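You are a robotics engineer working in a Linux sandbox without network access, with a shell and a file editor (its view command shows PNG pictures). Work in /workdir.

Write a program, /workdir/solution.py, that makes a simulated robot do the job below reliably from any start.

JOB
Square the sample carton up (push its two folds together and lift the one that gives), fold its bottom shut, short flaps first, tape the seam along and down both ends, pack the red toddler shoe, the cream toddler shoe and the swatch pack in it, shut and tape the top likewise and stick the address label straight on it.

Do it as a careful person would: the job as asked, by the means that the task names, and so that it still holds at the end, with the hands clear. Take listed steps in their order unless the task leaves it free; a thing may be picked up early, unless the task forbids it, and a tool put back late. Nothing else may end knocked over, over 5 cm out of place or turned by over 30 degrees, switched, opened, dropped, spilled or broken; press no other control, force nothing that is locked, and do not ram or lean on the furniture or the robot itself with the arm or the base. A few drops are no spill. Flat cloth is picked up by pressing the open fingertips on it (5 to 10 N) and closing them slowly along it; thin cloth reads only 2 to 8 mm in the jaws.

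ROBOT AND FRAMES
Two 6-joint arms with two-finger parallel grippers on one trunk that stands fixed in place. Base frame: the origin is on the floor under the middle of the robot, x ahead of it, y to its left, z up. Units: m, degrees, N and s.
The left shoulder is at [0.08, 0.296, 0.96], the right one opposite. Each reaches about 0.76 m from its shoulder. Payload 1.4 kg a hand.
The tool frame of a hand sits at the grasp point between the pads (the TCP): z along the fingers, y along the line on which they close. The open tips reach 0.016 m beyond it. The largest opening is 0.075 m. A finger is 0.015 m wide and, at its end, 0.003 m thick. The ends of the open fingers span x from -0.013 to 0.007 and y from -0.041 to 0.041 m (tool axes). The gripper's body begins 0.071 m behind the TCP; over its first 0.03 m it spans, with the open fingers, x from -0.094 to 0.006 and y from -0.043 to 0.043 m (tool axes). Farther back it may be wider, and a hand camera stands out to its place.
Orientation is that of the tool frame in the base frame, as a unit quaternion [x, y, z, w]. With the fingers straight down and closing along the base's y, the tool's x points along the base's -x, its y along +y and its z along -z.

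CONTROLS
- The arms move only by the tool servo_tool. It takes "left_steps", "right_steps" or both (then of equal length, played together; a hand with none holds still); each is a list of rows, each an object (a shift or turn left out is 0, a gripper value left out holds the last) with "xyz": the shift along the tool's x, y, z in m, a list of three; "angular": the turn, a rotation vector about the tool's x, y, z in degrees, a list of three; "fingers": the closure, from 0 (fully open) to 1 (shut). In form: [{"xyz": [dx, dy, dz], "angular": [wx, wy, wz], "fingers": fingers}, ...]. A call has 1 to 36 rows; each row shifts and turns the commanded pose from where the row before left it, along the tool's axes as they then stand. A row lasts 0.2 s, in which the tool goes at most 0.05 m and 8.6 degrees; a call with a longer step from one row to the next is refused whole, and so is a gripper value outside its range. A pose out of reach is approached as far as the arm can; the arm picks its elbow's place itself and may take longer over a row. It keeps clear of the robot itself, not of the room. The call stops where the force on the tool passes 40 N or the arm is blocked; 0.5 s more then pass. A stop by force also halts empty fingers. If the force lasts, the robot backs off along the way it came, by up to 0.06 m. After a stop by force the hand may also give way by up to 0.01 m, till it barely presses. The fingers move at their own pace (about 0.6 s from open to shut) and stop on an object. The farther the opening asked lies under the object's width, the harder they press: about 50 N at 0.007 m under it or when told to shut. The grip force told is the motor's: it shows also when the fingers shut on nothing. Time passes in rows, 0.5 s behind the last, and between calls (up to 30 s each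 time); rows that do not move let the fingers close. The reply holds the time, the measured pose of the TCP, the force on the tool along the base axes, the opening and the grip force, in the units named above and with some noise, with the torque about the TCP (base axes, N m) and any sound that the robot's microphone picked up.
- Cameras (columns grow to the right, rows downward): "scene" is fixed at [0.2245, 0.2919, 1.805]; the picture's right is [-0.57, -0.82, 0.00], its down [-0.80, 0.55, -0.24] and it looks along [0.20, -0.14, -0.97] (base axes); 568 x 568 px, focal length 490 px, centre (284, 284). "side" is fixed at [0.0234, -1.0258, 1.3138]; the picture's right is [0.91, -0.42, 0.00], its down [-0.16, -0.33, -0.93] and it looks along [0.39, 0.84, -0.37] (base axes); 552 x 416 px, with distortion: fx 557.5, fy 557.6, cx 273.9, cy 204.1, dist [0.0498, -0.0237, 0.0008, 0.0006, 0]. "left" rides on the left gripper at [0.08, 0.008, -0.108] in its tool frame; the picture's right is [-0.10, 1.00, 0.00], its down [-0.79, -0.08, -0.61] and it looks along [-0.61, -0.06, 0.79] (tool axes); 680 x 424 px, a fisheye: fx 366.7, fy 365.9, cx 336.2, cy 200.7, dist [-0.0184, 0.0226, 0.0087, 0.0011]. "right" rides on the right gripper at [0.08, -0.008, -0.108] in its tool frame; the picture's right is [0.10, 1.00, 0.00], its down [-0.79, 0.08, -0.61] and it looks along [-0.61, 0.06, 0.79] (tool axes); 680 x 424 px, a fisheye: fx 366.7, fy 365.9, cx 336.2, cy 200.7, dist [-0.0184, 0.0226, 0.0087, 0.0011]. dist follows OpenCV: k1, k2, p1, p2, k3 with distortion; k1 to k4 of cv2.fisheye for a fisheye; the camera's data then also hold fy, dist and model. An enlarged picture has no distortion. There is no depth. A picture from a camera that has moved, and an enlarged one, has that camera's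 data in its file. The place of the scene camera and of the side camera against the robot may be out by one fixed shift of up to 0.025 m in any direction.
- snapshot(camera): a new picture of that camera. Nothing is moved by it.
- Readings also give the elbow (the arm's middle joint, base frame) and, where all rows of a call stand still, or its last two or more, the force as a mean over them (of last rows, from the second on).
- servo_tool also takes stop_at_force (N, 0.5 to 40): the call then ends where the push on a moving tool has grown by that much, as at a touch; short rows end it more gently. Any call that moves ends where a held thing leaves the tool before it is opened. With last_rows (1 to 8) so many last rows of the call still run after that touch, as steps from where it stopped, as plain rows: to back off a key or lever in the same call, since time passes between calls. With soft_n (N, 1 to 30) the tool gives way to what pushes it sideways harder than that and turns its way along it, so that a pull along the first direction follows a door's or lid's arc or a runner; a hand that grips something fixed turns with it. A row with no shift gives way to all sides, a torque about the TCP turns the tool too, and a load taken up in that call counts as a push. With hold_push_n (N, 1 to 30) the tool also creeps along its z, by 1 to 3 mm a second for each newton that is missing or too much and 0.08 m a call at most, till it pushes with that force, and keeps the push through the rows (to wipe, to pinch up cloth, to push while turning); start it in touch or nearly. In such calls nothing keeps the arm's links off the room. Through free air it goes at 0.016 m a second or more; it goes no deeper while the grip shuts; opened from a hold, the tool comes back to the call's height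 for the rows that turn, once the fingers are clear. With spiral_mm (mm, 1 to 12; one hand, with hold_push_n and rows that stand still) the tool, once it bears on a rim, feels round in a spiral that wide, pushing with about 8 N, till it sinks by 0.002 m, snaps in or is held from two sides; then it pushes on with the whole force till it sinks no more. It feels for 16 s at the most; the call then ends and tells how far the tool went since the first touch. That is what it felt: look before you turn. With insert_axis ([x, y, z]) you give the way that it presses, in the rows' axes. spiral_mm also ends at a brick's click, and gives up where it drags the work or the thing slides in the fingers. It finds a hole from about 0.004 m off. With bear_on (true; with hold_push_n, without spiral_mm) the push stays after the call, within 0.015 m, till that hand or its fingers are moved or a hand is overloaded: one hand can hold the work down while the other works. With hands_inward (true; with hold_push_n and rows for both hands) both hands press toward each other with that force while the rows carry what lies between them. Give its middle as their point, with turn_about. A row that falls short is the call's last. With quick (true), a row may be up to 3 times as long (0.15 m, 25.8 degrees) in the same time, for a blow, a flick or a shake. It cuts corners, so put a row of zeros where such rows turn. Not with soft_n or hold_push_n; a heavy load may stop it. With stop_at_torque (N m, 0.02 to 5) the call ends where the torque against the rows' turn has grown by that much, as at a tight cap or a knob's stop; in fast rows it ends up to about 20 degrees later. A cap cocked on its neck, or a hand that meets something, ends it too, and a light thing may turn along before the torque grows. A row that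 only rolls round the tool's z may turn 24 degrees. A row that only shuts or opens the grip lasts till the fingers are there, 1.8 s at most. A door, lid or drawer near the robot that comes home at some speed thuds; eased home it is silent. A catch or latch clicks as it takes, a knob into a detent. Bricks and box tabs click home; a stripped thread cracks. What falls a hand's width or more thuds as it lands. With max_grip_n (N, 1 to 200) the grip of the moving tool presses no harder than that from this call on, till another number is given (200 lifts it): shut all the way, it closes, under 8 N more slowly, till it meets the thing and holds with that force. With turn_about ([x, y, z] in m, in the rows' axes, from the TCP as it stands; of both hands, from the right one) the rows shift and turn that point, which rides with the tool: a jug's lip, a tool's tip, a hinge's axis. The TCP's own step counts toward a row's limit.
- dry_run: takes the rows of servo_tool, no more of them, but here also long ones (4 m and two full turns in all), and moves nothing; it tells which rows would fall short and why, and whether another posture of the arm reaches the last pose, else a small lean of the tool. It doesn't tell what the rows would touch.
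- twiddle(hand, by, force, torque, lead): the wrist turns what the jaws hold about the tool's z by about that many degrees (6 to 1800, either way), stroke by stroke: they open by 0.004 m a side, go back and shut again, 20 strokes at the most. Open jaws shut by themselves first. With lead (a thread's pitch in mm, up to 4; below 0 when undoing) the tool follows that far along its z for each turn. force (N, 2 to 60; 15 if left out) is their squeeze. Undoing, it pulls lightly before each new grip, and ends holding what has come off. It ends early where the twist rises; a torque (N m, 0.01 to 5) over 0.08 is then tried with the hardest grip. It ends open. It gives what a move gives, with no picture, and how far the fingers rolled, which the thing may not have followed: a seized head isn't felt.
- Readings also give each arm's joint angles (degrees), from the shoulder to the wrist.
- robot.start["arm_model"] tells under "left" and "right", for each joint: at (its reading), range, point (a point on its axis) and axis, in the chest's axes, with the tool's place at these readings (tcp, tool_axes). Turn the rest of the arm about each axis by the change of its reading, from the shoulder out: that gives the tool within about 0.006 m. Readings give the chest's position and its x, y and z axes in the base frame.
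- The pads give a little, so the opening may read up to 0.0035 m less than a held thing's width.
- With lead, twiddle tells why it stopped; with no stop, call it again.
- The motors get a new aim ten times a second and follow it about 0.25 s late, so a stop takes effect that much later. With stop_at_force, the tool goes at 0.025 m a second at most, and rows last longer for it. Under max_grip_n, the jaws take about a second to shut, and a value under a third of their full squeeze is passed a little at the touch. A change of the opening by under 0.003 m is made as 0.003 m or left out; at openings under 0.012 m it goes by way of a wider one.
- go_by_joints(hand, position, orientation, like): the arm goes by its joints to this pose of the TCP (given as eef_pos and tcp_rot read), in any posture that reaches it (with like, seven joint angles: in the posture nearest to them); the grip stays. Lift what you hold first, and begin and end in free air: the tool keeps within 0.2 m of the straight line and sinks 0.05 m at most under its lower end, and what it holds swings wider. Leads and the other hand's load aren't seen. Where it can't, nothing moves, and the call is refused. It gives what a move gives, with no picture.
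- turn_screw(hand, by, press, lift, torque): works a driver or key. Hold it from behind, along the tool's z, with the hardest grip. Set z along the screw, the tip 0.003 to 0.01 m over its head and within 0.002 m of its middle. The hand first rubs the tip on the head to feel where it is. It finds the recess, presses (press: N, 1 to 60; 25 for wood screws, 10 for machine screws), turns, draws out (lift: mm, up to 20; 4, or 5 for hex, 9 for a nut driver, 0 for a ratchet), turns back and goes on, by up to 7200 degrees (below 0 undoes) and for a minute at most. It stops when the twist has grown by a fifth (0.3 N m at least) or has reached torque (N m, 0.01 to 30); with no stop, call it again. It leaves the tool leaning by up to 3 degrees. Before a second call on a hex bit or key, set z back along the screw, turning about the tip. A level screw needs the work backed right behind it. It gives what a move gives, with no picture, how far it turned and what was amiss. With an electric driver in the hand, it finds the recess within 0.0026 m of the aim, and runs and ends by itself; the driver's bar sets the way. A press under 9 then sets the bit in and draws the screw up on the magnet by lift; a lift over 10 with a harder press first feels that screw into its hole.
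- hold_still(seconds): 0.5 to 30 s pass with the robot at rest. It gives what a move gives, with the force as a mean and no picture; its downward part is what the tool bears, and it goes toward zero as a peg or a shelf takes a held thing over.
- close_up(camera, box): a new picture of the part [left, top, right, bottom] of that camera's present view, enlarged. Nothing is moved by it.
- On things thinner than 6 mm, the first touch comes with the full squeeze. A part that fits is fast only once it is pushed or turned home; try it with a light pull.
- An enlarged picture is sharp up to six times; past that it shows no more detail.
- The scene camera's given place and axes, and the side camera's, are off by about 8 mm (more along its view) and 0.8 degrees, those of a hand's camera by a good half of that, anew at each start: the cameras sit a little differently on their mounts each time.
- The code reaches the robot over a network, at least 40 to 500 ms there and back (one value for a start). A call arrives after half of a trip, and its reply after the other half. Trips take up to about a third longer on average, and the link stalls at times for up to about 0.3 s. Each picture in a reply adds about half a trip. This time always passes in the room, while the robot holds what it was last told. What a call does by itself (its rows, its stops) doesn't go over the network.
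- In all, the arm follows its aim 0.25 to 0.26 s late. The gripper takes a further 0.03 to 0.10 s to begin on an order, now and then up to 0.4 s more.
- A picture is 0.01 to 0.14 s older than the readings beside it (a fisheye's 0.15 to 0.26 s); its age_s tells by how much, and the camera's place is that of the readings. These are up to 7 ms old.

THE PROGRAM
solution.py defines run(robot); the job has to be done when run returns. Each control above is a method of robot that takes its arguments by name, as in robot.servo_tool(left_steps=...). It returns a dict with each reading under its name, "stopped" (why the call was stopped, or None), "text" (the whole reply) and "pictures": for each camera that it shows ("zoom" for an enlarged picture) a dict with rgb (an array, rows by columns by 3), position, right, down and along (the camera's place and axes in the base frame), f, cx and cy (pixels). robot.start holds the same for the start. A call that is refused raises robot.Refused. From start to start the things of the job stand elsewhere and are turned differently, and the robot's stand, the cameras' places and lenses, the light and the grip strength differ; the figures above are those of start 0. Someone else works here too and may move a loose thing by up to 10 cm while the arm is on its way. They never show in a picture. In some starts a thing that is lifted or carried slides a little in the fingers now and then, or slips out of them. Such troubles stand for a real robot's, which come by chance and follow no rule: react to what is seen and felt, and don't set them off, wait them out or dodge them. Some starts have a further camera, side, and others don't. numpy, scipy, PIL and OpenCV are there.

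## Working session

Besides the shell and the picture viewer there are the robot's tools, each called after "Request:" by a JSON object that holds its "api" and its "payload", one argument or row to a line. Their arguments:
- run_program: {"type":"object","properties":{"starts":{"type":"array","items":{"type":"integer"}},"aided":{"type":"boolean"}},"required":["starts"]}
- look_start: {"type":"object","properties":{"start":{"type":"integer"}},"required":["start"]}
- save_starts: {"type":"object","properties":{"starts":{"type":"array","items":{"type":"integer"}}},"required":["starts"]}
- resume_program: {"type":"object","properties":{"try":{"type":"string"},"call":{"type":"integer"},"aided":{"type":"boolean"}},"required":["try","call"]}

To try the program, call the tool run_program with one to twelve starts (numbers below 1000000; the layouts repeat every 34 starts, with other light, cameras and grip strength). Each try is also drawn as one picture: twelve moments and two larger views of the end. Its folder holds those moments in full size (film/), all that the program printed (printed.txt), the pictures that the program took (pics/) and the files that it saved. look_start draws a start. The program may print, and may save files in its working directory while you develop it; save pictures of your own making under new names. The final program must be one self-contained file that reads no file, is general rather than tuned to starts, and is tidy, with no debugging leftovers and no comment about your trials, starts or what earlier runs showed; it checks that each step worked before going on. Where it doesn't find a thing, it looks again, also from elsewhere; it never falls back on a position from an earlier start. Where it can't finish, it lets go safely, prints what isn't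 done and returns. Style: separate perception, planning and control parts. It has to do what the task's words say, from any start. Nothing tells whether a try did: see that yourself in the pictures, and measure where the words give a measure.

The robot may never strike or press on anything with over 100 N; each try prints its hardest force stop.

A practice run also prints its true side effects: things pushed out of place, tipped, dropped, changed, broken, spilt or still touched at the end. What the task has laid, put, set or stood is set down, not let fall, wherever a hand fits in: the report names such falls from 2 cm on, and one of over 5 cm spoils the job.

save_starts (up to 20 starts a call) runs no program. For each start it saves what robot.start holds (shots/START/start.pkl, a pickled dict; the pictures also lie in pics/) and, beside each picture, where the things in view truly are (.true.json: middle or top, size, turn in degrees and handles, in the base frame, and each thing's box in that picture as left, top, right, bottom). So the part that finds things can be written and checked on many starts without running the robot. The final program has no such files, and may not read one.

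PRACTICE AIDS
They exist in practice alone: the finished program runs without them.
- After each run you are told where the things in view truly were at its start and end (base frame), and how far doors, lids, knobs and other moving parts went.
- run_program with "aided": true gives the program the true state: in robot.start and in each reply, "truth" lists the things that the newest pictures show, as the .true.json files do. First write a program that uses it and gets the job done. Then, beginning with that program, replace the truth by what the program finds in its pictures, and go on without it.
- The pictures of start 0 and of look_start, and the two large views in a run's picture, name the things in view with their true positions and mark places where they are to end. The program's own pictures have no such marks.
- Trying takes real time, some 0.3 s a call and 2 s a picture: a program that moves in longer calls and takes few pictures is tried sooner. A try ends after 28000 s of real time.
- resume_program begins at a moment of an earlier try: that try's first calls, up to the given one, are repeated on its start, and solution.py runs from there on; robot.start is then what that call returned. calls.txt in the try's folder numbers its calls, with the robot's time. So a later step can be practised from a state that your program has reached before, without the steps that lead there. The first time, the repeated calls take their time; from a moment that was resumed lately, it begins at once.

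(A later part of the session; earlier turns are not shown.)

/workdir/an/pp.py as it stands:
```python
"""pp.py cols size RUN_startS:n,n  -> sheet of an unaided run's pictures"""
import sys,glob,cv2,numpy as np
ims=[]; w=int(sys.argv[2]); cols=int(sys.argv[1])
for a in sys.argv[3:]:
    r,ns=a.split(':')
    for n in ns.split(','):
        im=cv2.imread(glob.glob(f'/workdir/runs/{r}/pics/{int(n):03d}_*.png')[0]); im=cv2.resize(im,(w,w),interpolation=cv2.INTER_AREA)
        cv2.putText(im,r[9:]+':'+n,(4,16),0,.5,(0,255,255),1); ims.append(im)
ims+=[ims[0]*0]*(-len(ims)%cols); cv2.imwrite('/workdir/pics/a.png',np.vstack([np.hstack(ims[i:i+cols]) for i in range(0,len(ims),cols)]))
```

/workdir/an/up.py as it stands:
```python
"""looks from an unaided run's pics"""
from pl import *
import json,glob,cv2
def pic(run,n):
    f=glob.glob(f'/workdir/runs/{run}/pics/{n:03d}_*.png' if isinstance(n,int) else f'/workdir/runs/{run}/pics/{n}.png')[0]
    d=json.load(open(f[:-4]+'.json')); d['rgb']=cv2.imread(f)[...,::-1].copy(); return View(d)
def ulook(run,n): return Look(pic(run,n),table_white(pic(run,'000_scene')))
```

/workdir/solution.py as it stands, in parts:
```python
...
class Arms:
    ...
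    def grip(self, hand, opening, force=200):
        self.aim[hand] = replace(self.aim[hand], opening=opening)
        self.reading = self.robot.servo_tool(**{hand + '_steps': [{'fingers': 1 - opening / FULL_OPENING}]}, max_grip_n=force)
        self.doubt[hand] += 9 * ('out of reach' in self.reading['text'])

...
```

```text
truly, parts that move: sample carton front bottom flap turns from 90 (shut) to 0 (open) degrees: 0 at the start, 0 to 90.9 on the way, 90 at the end; sample carton left bottom flap turns from 90 (shut) to 0 (open) degrees: 0 at the start, 0 to 155.2 on the way, 89.7 at the end; sample carton back bottom flap turns from 90 (shut) to 0 (open) degrees: 0 at the start, -6.3 to 90.9 on the way, 90 at the end; sample carton left wall turns from 90 (shut) to 0 (open) degrees: 2 at the start, 2 to 135 on the way, 89.7 at the end; sample carton back wall turns from 90 (shut) to 0 (open) degrees: 178 at the start, 45 to 178 on the way, 90.3 at the end; sample carton left top flap turns from 90 (shut) to 0 (open) degrees: 0 at the start, -3.4 to 115.4 on the way, 89.9 at the end; sample carton front top flap turns from 90 (shut) to 0 (open) degrees: 0 at the start, 0 to 90.3 on the way, 90 at the end; sample carton back top flap turns from 90 (shut) to 0 (open) degrees: 0 at the start, -2 to 90.3 on the way, 90.2 at the end
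Trying again: a flap does not go down.
The carton is packed, taped and labelled.

start 273: the program ran to its end; ended at 1396 s after 548 calls; force stops 0; side effects: none; picture: runs/115_start273/film.png
truly, at the start (base frame, m): sample carton middle [0.466, -0.117, 0.742], turned -112.0 degrees; toddler shoe middle [0.366, 0.262, 0.762], turned -2.0 degrees; sample carton inside top [0.425, -0.1, 0.828], turned -112.0 degrees; toddler shoe middle [0.345, 0.365, 0.763], turned 159.0 degrees; swatch pack middle [0.547, 0.306, 0.752], turned -155.0 degrees; address label middle [0.267, -0.503, 0.815], turned -83.0 degrees; label feeder middle [0.293, -0.5, 0.777], turned -83.0 degrees; sample carton right bottom flap middle [0.306, -0.273, 0.745], turned to -0.0 degrees (shut 90.0, open 0.0); sample carton right wall middle [0.39, -0.307, 0.745], turned to 2.0 degrees (shut 90.0, open 0.0); sample carton back bottom flap middle [0.316, -0.239, 0.752], turned to 0.0 degrees (shut 90.0, open 0.0); sample carton back wall middle [0.403, -0.274, 0.752], turned to 178.0 degrees (shut 90.0, open 0.0); sample carton right top flap middle [0.473, -0.341, 0.745], turned to -0.0 degrees (shut 90.0, open 0.0); sample carton back top flap middle [0.49, -0.309, 0.752], turned to 0.0 degrees (shut 90.0, open 0.0); cream jar middle [0.191, -0.845, 0.763], turned -96.0 degrees
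truly, at the end (base frame, m): sample carton middle [0.306, -0.149, 0.792], turned 64.0 degrees; toddler shoe middle [0.37, -0.134, 0.768], turned 63.0 degrees; sample carton inside top [0.384, -0.187, 0.748], turned 64.0 degrees; toddler shoe middle [0.427, -0.163, 0.768], turned -120.0 degrees; swatch pack middle [0.357, -0.262, 0.76], turned 64.0 degrees; address label middle [0.359, -0.156, 0.845], turned -27.0 degrees; label feeder middle [0.293, -0.5, 0.777], turned -83.0 degrees; sample carton left wall middle [0.331, -0.295, 0.792], turned to 89.1 degrees (shut 90.0, open 0.0); sample carton left top flap middle [0.35, -0.256, 0.839], turned to 90.0 degrees (shut 90.0, open 0.0); sample carton left bottom flap middle [0.35, -0.256, 0.745], turned to 89.7 degrees (shut 90.0, open 0.0); cream jar middle [0.191, -0.845, 0.763], turned -96.0 degrees; sample carton front top flap middle [0.345, -0.168, 0.843], turned to 90.3 degrees (shut 90.0, open 0.0); sample carton back top flap middle [0.425, -0.204, 0.843], turned to 90.2 degrees (shut 90.0, open 0.0)
truly, parts that move: sample carton right bottom flap turns from 90 (shut) to 0 (open) degrees: -0 at the start, -0 to 165.9 on the way, 89.7 at the end; sample carton right wall turns from 90 (shut) to 0 (open) degrees: 2 at the start, 2 to 135 on the way, 89.1 at the end; sample carton back bottom flap turns from 90 (shut) to 0 (open) degrees: 0 at the start, -6 to 90.8 on the way, 90 at the end; sample carton back wall turns from 90 (shut) to 0 (open) degrees: 178 at the start, 45 to 178 on the way, 90.9 at the end; sample carton right top flap turns from 90 (shut) to 0 (open) degrees: -0 at the start, -0.8 to 117.7 on the way, 90 at the end; sample carton back top flap turns from 90 (shut) to 0 (open) degrees: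 0 at the start, -1.5 to 90.3 on the way, 90.2 at the end; sample carton front bottom flap turns from 90 (shut) to 0 (open) degrees: 0 at the start, 0 to 90.8 on the way, 90 at the end; sample carton left bottom flap turns from 90 (shut) to 0 (open) degrees: 0 at the start, 0 to 153.5 on the way, 89.7 at the end
The carton is packed, taped and labelled.

start 291: the program ran to its end; ended at 1564 s after 571 calls; force stops 0; side effects: none; picture: runs/115_start291/film.png
truly, at the start (base frame, m): toddler shoe middle [0.409, 0.349, 0.762], turned 2.0 degrees; sample carton inside top [0.442, 0.053, 0.828], turned -116.0 degrees; toddler shoe middle [0.435, 0.478, 0.763], turned -149.0 degrees; swatch pack middle [0.58, 0.446, 0.752], turned 51.0 degrees; address label middle [0.394, -0.405, 0.815], turned -66.0 degrees; label feeder middle [0.418, -0.394, 0.777], turned -66.0 degrees; sample carton right wall middle [0.393, -0.152, 0.745], turned to 2.0 degrees (shut 90.0, open 0.0); sample carton right top flap middle [0.474, -0.19, 0.745], turned to -0.0 degrees (shut 90.0, open 0.0); sample carton right bottom flap middle [0.312, -0.112, 0.745], turned to -0.0 degrees (shut 90.0, open 0.0); sample carton back wall middle [0.408, -0.12, 0.752], turned to 178.0 degrees (shut 90.0, open 0.0); sample carton back top flap middle [0.493, -0.16, 0.752], turned to 0.0 degrees (shut 90.0, open 0.0); sample carton back bottom flap middle [0.324, -0.079, 0.752], turned to 0.0 degrees (shut 90.0, open 0.0); cream jar middle [0.3, -0.753, 0.763], turned -91.0 degrees; buffing brush middle [0.376, -0.79, 0.761], turned -87.0 degrees
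truly, at the end (base frame, m): sample carton middle [0.332, -0.1, 0.792], turned 53.0 degrees; toddler shoe middle [0.405, -0.092, 0.768], turned 53.0 degrees; sample carton inside top [0.402, -0.152, 0.748], turned 53.0 degrees; toddler shoe middle [0.457, -0.133, 0.768], turned -126.0 degrees; swatch pack middle [0.358, -0.215, 0.76], turned -125.0 degrees; address label middle [0.377, -0.116, 0.845], turned -37.0 degrees; label feeder middle [0.418, -0.394, 0.777], turned -66.0 degrees; cream jar middle [0.3, -0.753, 0.763], turned -91.0 degrees; sample carton left wall middle [0.332, -0.247, 0.792], turned to 87.7 degrees (shut 90.0, open 0.0); sample carton left top flap middle [0.356, -0.211, 0.839], turned to 89.9 degrees (shut 90.0, open 0.0); buffing brush middle [0.376, -0.79, 0.761], turned -87.0 degrees; cream jar middle [0.298, -0.833, 0.763], turned -91.0 degrees
truly, parts that move: sample carton right wall turns from 90 (shut) to 0 (open) degrees: 2 at the start, 2 to 135 on the way, 87.7 at the end; sample carton right top flap turns from 90 (shut) to 0 (open) degrees: -0 at the start, -0.7 to 111.6 on the way, 89.9 at the end; sample carton right bottom flap turns from 90 (shut) to 0 (open) degrees: -0 at the start, -0 to 156.5 on the way, 89.7 at the end; sample carton back wall turns from 90 (shut) to 0 (open) degrees: 178 at the start, 45 to 178 on the way, 92.3 at the end; sample carton back top flap turns from 90 (shut) to 0 (open) degrees: 0 at the start, -2.6 to 90.3 on the way, 90.2 at the end; sample carton back bottom flap turns from 90 (shut) to 0 (open) degrees: 0 at the start, -4.3 to 90.4 on the way, 90 at the end; sample carton front bottom flap turns from 90 (shut) to 0 (open) degrees: 0 at the start, 0 to 90.5 on the way, 90 at the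 end; sample carton left bottom flap turns from 90 (shut) to 0 (open) degrees: 0 at the start, 0 to 162.8 on the way, 89.7 at the end
Trying again: stopped in row 7 (right hand): the arm was blocked; the commanded pose is now the measured one.
Trying again: what the fingers held has left them.
The carton is packed, taped and labelled.
```

```bash
cd /workdir && cp solution.py bak/solution_run115.py; ls runs/115_start253/pics | grep zoom.png | tail -18 | tr '\n' ' '; tail -50 runs/115_start253/calls.txt | sed 's/servo_tool//' | tr '\n' '|'; N=$(ls runs/115_start253/pics | grep zoom.png | tail -14 | head -12 | awk -F_ '{printf "%d,",$1}' | sed 's/,$//'); python3 an/pp.py 4 420 115_start253:$N && cp pics/a.png pics/f253.png; cat an/legs.py
```

```text
266_zoom.png 288_zoom.png 289_zoom.png 299_zoom.png 309_zoom.png 311_zoom.png 320_zoom.png 323_zoom.png 339_zoom.png 361_zoom.png 362_zoom.png 371_zoom.png 381_zoom.png 383_zoom.png 385_zoom.png 388_zoom.png 390_zoom.png 393_zoom.png 297 760.2 s |298 764.0 s |299 766.5 s |300 768.1 s |301 769.8 s |302 771.4 s |303 773.0 s |304 774.4 s |305 777.5 s |306 779.3 s |307 786.4 s |308 788.2 s |309 789.4 s |310 792.7 s |311 793.7 s |312 796.0 s |313 799.0 s |314 799.1 s close_up|315 799.5 s close_up|316 803.0 s |317 805.1 s |318 806.4 s |319 807.6 s |320 809.7 s |321 815.9 s |322 818.1 s |323 819.8 s |324 819.9 s close_up|325 823.8 s |326 825.8 s |327 827.0 s |328 828.3 s |329 830.3 s |330 836.6 s |331 838.9 s |332 840.5 s |333 840.6 s close_up|334 847.8 s |335 847.9 s close_up|336 853.2 s |337 853.3 s close_up|338 861.6 s |339 864.7 s |340 864.9 s close_up|341 870.3 s |342 870.5 s close_up|343 875.9 s |344 876.0 s close_up|345 884.6 s |346 887.6 s |"""legs.py RUN starts.. -> for unaided runs: rectified top and camera-facing end wall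 of the shut carton after each strip"""
from up import *
import sys,os
from multiprocessing import Pool
def rect(view,origin,u,v,w,h):
    g=np.stack(np.meshgrid(np.linspace(0,1,w),np.linspace(0,1,h)),-1)
    p=view.project(origin+g[...,:1]*u+g[...,1:]*v).astype(np.float32)
    im=cv2.remap(view.rgb,p[...,0],p[...,1],cv2.INTER_LINEAR).astype(float)
    return (im*150/np.median(im[...,0])).clip(0,255).astype(np.uint8)
def one(run):
    out=[]; white=table_white(pic(run,'000_scene'))
    for f in sorted(glob.glob(f'/workdir/runs/{run}/pics/*_zoom.png')):
        n=int(os.path.basename(f).split('_')[0])
        if n<100: continue
        v=pic(run,n); c=v.on_level(np.array(v.rgb.shape[1::-1])/2,TABLE+0.1); r=v.pixel_size(c)*v.rgb.shape[0]/2
        if not 0.185<r<0.235: continue
        look=Look(v,white)
        if look.brown[200:360,200:360].mean()<0.9: continue
        best=None
        for lower in (OPEN,SHUT):
            s=Carton(ZERO,-100,SHUT,lower); s=replace(s,centre=at_height(v.on_level(np.array(v.rgb.shape[1::-1])/2,s.middle[2]),TABLE))
            if (lower==OPEN)!=(len([o for o in out])<2 or n<out[1][0]+60): continue
            best=find_carton(look,s,most_hidden=1)
        if not best: continue
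        k=best; sg=np.sign((v.origin-k.centre)@k.along)
        top=rect(v,k.spot(-.13,.095,k.top),k.along*.26,-k.across*.19,170,124)
        end=rect(v,k.spot(sg*.124,-.095,k.top+.01),k.across*.19,-UP*.125,170,124)
        im=np.hstack([top,end])[...,::-1].copy(); cv2.putText(im,f'{run[9:]}:{n} {"L" if sg<0 else "R"}',(3,13),0,.42,(0,255,255),1); out.append((n,im))
    return [im for _,im in out]
if __name__=='__main__':
    rows=Pool(2).map(one,[f'{sys.argv[1]}_start{s}' for s in sys.argv[2:]]); m=max(map(len,rows)); print([len(r) for r in rows])
    z=np.zeros((124,340,3),np.uint8)
    cv2.imwrite('/workdir/pics/a.png',np.vstack([np.hstack(r+[z]*(m-len(r))) for r in rows]))
```

View /workdir/pics/f253.png

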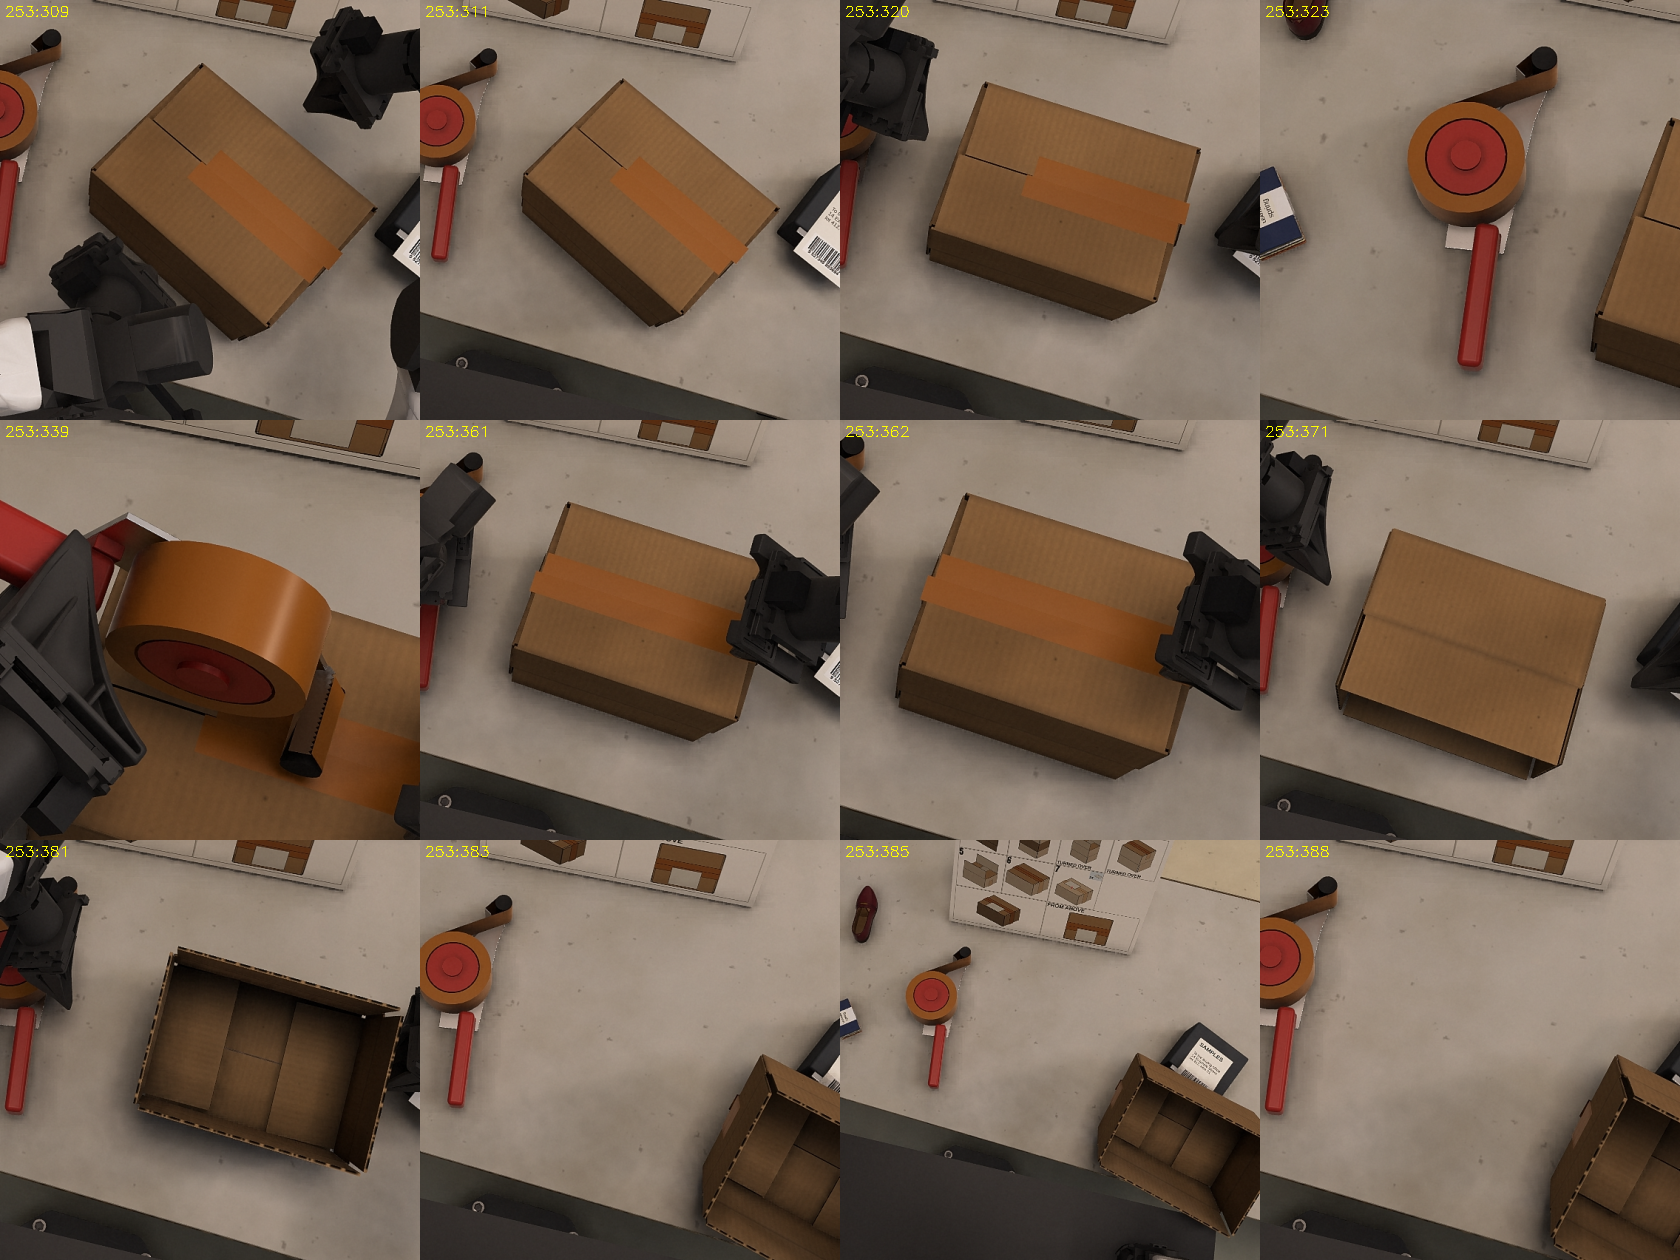

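```bash
cd /workdir && cat src/[a-e]_*.py | cmp - solution.py && echo same; wc -l src/*.py; cd an && python3 legs.py 115 241 242 246 248 252 258; cat legs.py
```

```text
same
   411 src/a_geometry.py
   640 src/b_perception.py
   902 src/c_planning.py
   207 src/d_control.py
   849 src/e_job.py
  3009 total
[5, 4, 4, 4, 4, 4]
"""legs.py RUN starts.. -> for unaided runs: rectified top and camera-facing end wall of the shut carton after each strip"""
from up import *
import sys,os
from multiprocessing import Pool
def rect(view,origin,u,v,w,h):
    g=np.stack(np.meshgrid(np.linspace(0,1,w),np.linspace(0,1,h)),-1)
    p=view.project(origin+g[...,:1]*u+g[...,1:]*v).astype(np.float32)
    im=cv2.remap(view.rgb,p[...,0],p[...,1],cv2.INTER_LINEAR).astype(float)
    return (im*150/np.median(im[...,0])).clip(0,255).astype(np.uint8)
def one(run):
    out=[]; white=table_white(pic(run,'000_scene'))
    for f in sorted(glob.glob(f'/workdir/runs/{run}/pics/*_zoom.png')):
        n=int(os.path.basename(f).split('_')[0])
        if n<100: continue
        v=pic(run,n); c=v.on_level(np.array(v.rgb.shape[1::-1])/2,TABLE+0.1); r=v.pixel_size(c)*v.rgb.shape[0]/2
        if not 0.185<r<0.235: continue
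        look=Look(v,white)
        if look.brown[200:360,200:360].mean()<0.9: continue
        best=None
        for lower in (OPEN,SHUT):
            s=Carton(ZERO,-100,SHUT,lower); s=replace(s,centre=at_height(v.on_level(np.array(v.rgb.shape[1::-1])/2,s.middle[2]),TABLE))
            if (lower==OPEN)!=(len([o for o in out])<2 or n<out[1][0]+60): continue
            best=find_carton(look,s,most_hidden=1)
        if not best: continue
        k=best; sg=np.sign((v.origin-k.centre)@k.along)
        top=rect(v,k.spot(-.13,.095,k.top),k.along*.26,-k.across*.19,170,124)
        end=rect(v,k.spot(sg*.124,-.095,k.top+.01),k.across*.19,-UP*.125,170,124)
        im=np.hstack([top,end])[...,::-1].copy(); cv2.putText(im,f'{run[9:]}:{n} {"L" if sg<0 else "R"}',(3,13),0,.42,(0,255,255),1); out.append((n,im))
    return [im for _,im in out]
if __name__=='__main__':
    rows=Pool(2).map(one,[f'{sys.argv[1]}_start{s}' for s in sys.argv[2:]]); m=max(map(len,rows)); print([len(r) for r in rows])
    z=np.zeros((124,340,3),np.uint8)
    cv2.imwrite('/workdir/pics/a.png',np.vstack([np.hstack(r+[z]*(m-len(r))) for r in rows]))
```

View /workdir/pics/a.png

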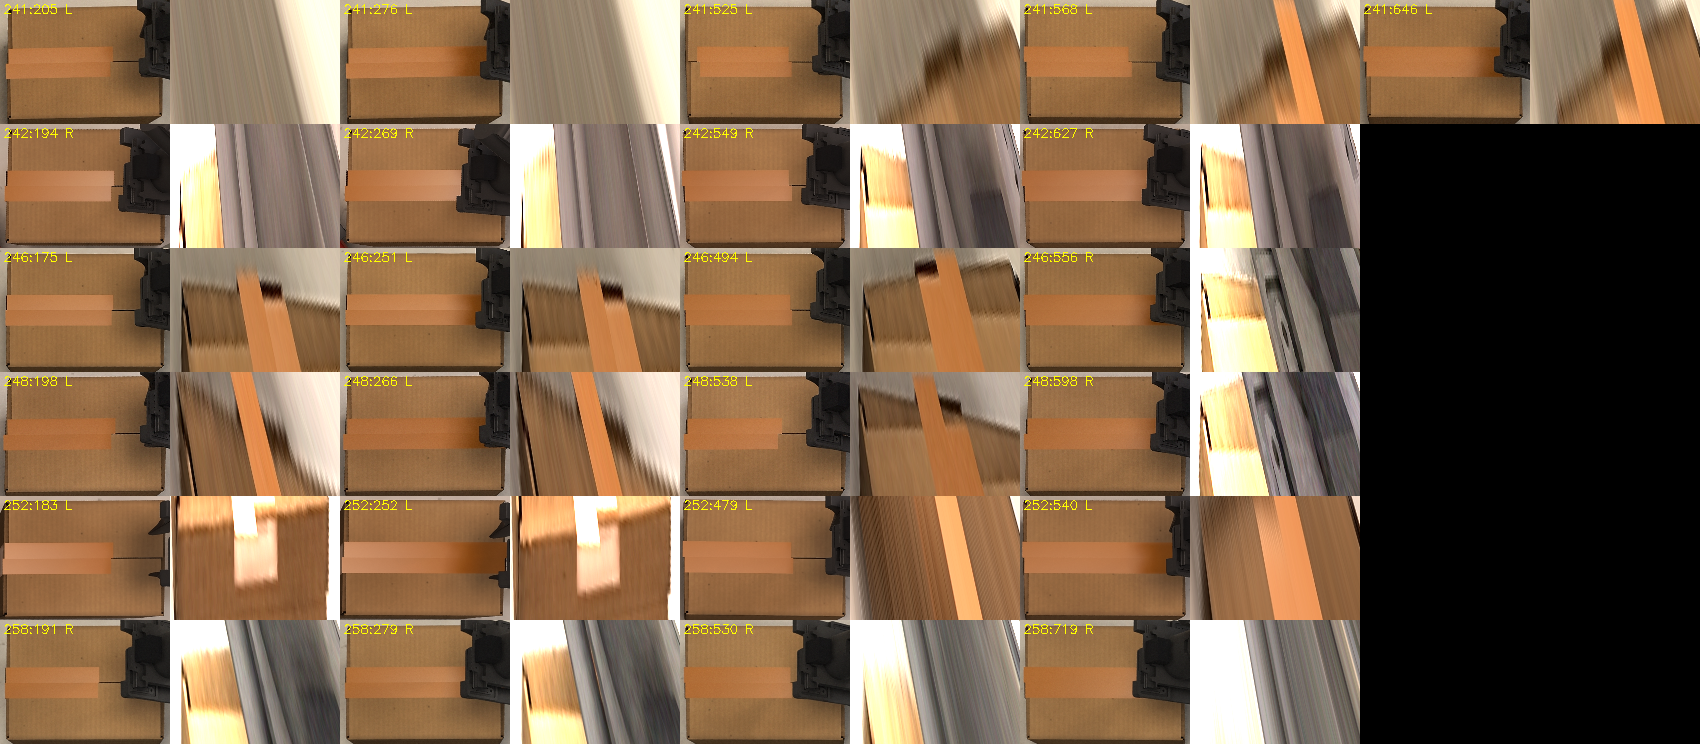

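```bash
cd /workdir/an && python3 legs.py 115 260 263 271 273 291; ls /workdir/runs | tail -15; ls /workdir/runs/115_start260 /workdir/runs/115_start260/film; cat /workdir/runs/115_start253/printed.txt | tail -30
```

```text
[4, 5, 4, 4, 4]
113_start237
113_start239
114_start239
115_start241
115_start242
115_start246
115_start248
115_start252
115_start253
115_start258
115_start260
115_start263
115_start271
115_start273
115_start291
/workdir/runs/115_start260:
calls.txt
film
film.png
pics
printed.txt
solution.py

/workdir/runs/115_start260/film:
00_0s.png
01_53s.png
02_86s.png
03_163s.png
04_247s.png
05_400s.png
06_566s.png
07_834s.png
08_975s.png
09_1207s.png
10_1413s.png
11_1730s.png
Trying again: the tape does not run down the end.
Trying again: the carton is not as it should be.
Stopped: the carton is not as it should be. Not done: turn the carton over, pack the swatch pack, turn the free end to the right, pack the red shoe, pack the cream shoe, fold the short top flaps, fold the long top flaps, tape the top, stick the label on, press the label down.
```

View /workdir/pics/a.png

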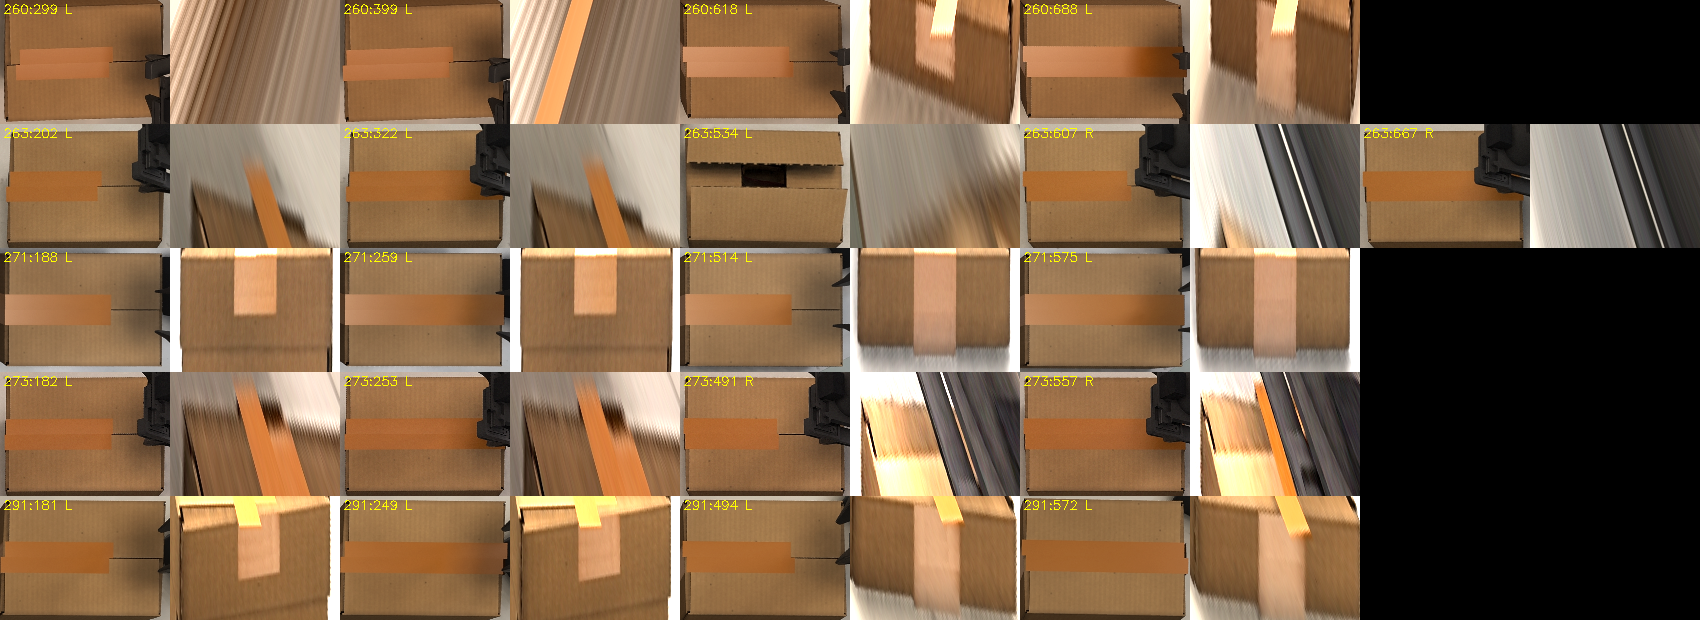

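```bash
cd /workdir; cat runs/115_start260/printed.txt; ls runs/115_start260/pics | grep png | tr '\n' ' '; cat an/pp.py; for s in 241 242 246 248 252 258 260 263 271 273 291; do echo $s $(ls runs/115_start$s/pics | grep png | tail -3) $(tail -1 runs/115_start$s/printed.txt); done
```

```text
Trying again: the tape does not cover the seam.
Trying again: what the fingers held has left them.
The carton is packed, taped and labelled.
000_left.png 000_right.png 000_scene.png 000_side.png 003_scene.png 008_left.png 009_right.png 014_left.png 015_right.png 020_left.png 021_right.png 026_left.png 027_right.png 032_left.png 033_right.png 036_zoom.png 037_scene.png 038_zoom.png 039_zoom.png 067_zoom.png 083_zoom.png 092_zoom.png 100_zoom.png 112_zoom.png 113_zoom.png 128_zoom.png 130_zoom.png 131_zoom.png 134_zoom.png 143_zoom.png 160_zoom.png 182_zoom.png 183_zoom.png 193_zoom.png 204_zoom.png 206_zoom.png 215_zoom.png 217_zoom.png 235_zoom.png 255_zoom.png 274_zoom.png 298_zoom.png 299_zoom.png 302_zoom.png 304_zoom.png 321_zoom.png 323_zoom.png 324_zoom.png 325_zoom.png 326_zoom.png 327_zoom.png 328_zoom.png 341_zoom.png 355_zoom.png 373_zoom.png 398_zoom.png 399_zoom.png 407_zoom.png 416_zoom.png 418_zoom.png 427_zoom.png 446_zoom.png 448_zoom.png 456_zoom.png 465_zoom.png 473_zoom.png 475_zoom.png 478_zoom.png 486_left.png 488_left.png 498_zoom.png 500_zoom.png 503_zoom.png 513_left.png 516_left.png 526_zoom.png 528_zoom.png 539_zoom.png 540_zoom.png 549_zoom.png 562_zoom.png 564_zoom.png 565_zoom.png 567_zoom.png 576_zoom.png 578_zoom.png 594_zoom.png 617_zoom.png 618_zoom.png 627_zoom.png 636_zoom.png 639_zoom.png 648_zoom.png 650_zoom.png 665_zoom.png 687_zoom.png 688_zoom.png 690_zoom.png 704_zoom.png 706_zoom.png 709_zoom.png 721_zoom.png 727_zoom.png 729_zoom.png """pp.py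 cols size RUN_startS:n,n  -> sheet of an unaided run's pictures"""
import sys,glob,cv2,numpy as np
ims=[]; w=int(sys.argv[2]); cols=int(sys.argv[1])
for a in sys.argv[3:]:
    r,ns=a.split(':')
    for n in ns.split(','):
        im=cv2.imread(glob.glob(f'/workdir/runs/{r}/pics/{int(n):03d}_*.png')[0]); im=cv2.resize(im,(w,w),interpolation=cv2.INTER_AREA)
        cv2.putText(im,r[9:]+':'+n,(4,16),0,.5,(0,255,255),1); ims.append(im)
ims+=[ims[0]*0]*(-len(ims)%cols); cv2.imwrite('/workdir/pics/a.png',np.vstack([np.hstack(ims[i:i+cols]) for i in range(0,len(ims),cols)]))
241 685_zoom.png 687_zoom.png 689_zoom.png The carton is packed, taped and labelled.
242 665_zoom.png 667_zoom.png 669_zoom.png The carton is packed, taped and labelled.
246 592_zoom.png 594_zoom.png 596_zoom.png The carton is packed, taped and labelled.
248 633_zoom.png 635_zoom.png 637_zoom.png The carton is packed, taped and labelled.
252 576_zoom.png 579_zoom.png 581_zoom.png The carton is packed, taped and labelled.
258 781_zoom.png 783_zoom.png 785_zoom.png The carton is packed, taped and labelled.
260 721_zoom.png 727_zoom.png 729_zoom.png The carton is packed, taped and labelled.
263 706_zoom.png 708_zoom.png 710_zoom.png The carton is packed, taped and labelled.
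271 605_zoom.png 612_zoom.png 614_zoom.png The carton is packed, taped and labelled.
273 599_zoom.png 601_zoom.png 603_zoom.png The carton is packed, taped and labelled.
291 620_zoom.png 628_zoom.png 630_zoom.png The carton is packed, taped and labelled.
```

```bash
cd /workdir; python3 an/pp.py 6 280 115_start260:299,324,328,399,407,416,418 115_start241:689 115_start242:669 115_start246:596 115_start248:637 115_start252:581 115_start258:785 115_start260:729 115_start263:710 115_start271:614 115_start273:603 115_start291:630
```

```text
(no output)
```

View /workdir/pics/a.png

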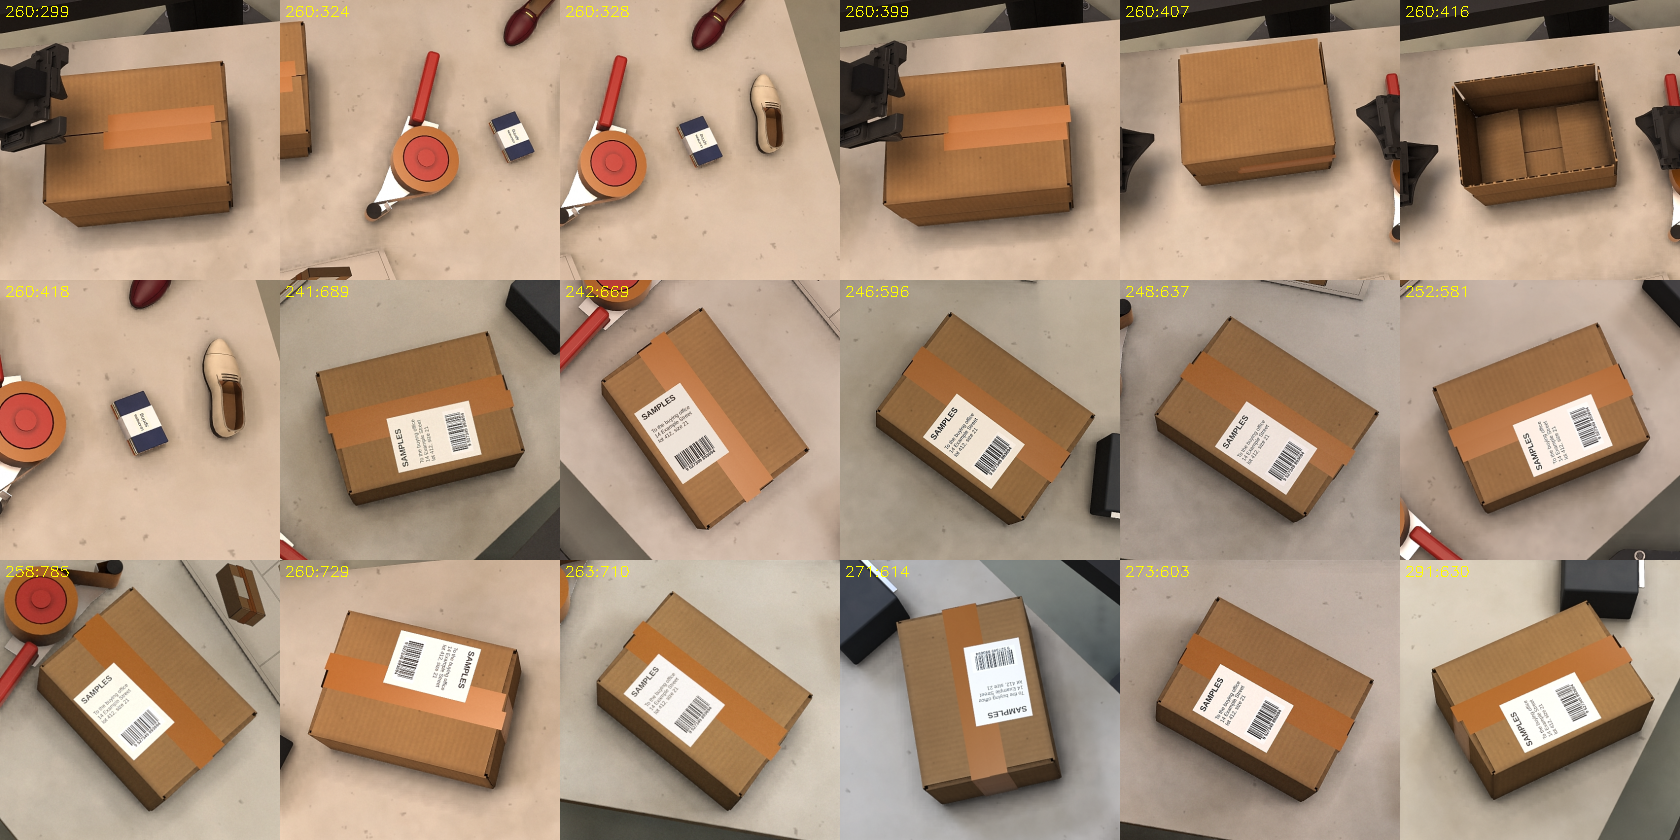

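```bash
cd /workdir; python3 an/pp.py 5 330 115_start260:183,193,204,206,215,217,235,255,274,298,299,341,355,373,398,399,407,416,539,540; grep -n "tape\|strip\|seam" src/e_job.py | head -80
```

```text
86:        self.flaps_free = self.strip_laid = self.gun_taken = False
95:                ('tape the bottom', self.tape),
103:                ('tape the top', self.tape),
418:        self.station = plan_tape(Carton(beside_gun, -85, SHUT), self.bench, movable=True).place
572:    def tape(self):
573:        """Two strips that overlap in the middle of the seam, each running down one end."""
575:        self.tape_left_half()
578:        self.tape_left_half()
587:            print(f'The tape gun is not back in its place: {trouble}.')
627:    def tape_left_half(self):
629:        if not self.strip_laid:
634:        laid, self.strip_laid = self.strip_laid, False
635:        end, *seam = taped(self.look(self.carton.middle, 0.2), self.carton, self.carton.top)[:6]
636:        if not end or not all(seam):
638:            trim.sways += not all(seam) or trim.farther > 0.007
639:            raise Trouble('the tape does not cover the seam')
642:            raise Trouble('the tape does not run down the end')
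645:        """The right hand holds the flaps shut while the left takes the gun, lays a strip and puts the gun back."""
647:        stroke = self.ready(plan_tape)
658:        for _ in range(0 if self.strip_laid else 3):
663:            rips = self.lay_strip(make_phases(tilt), self.carton.across * trim.aside - slide)
671:                self.strip_laid = True
678:    def lay_strip(self, phases, offset):
679:        """Runs the roller along the seam and down the end.
681:        Tells how often tape was heard to unroll on the way down, or None if the roller met the end too high and ran back over it.
696:        for name in ('press', 'seam', 'end'):
849:    print('The carton is packed, taped and labelled.')
```

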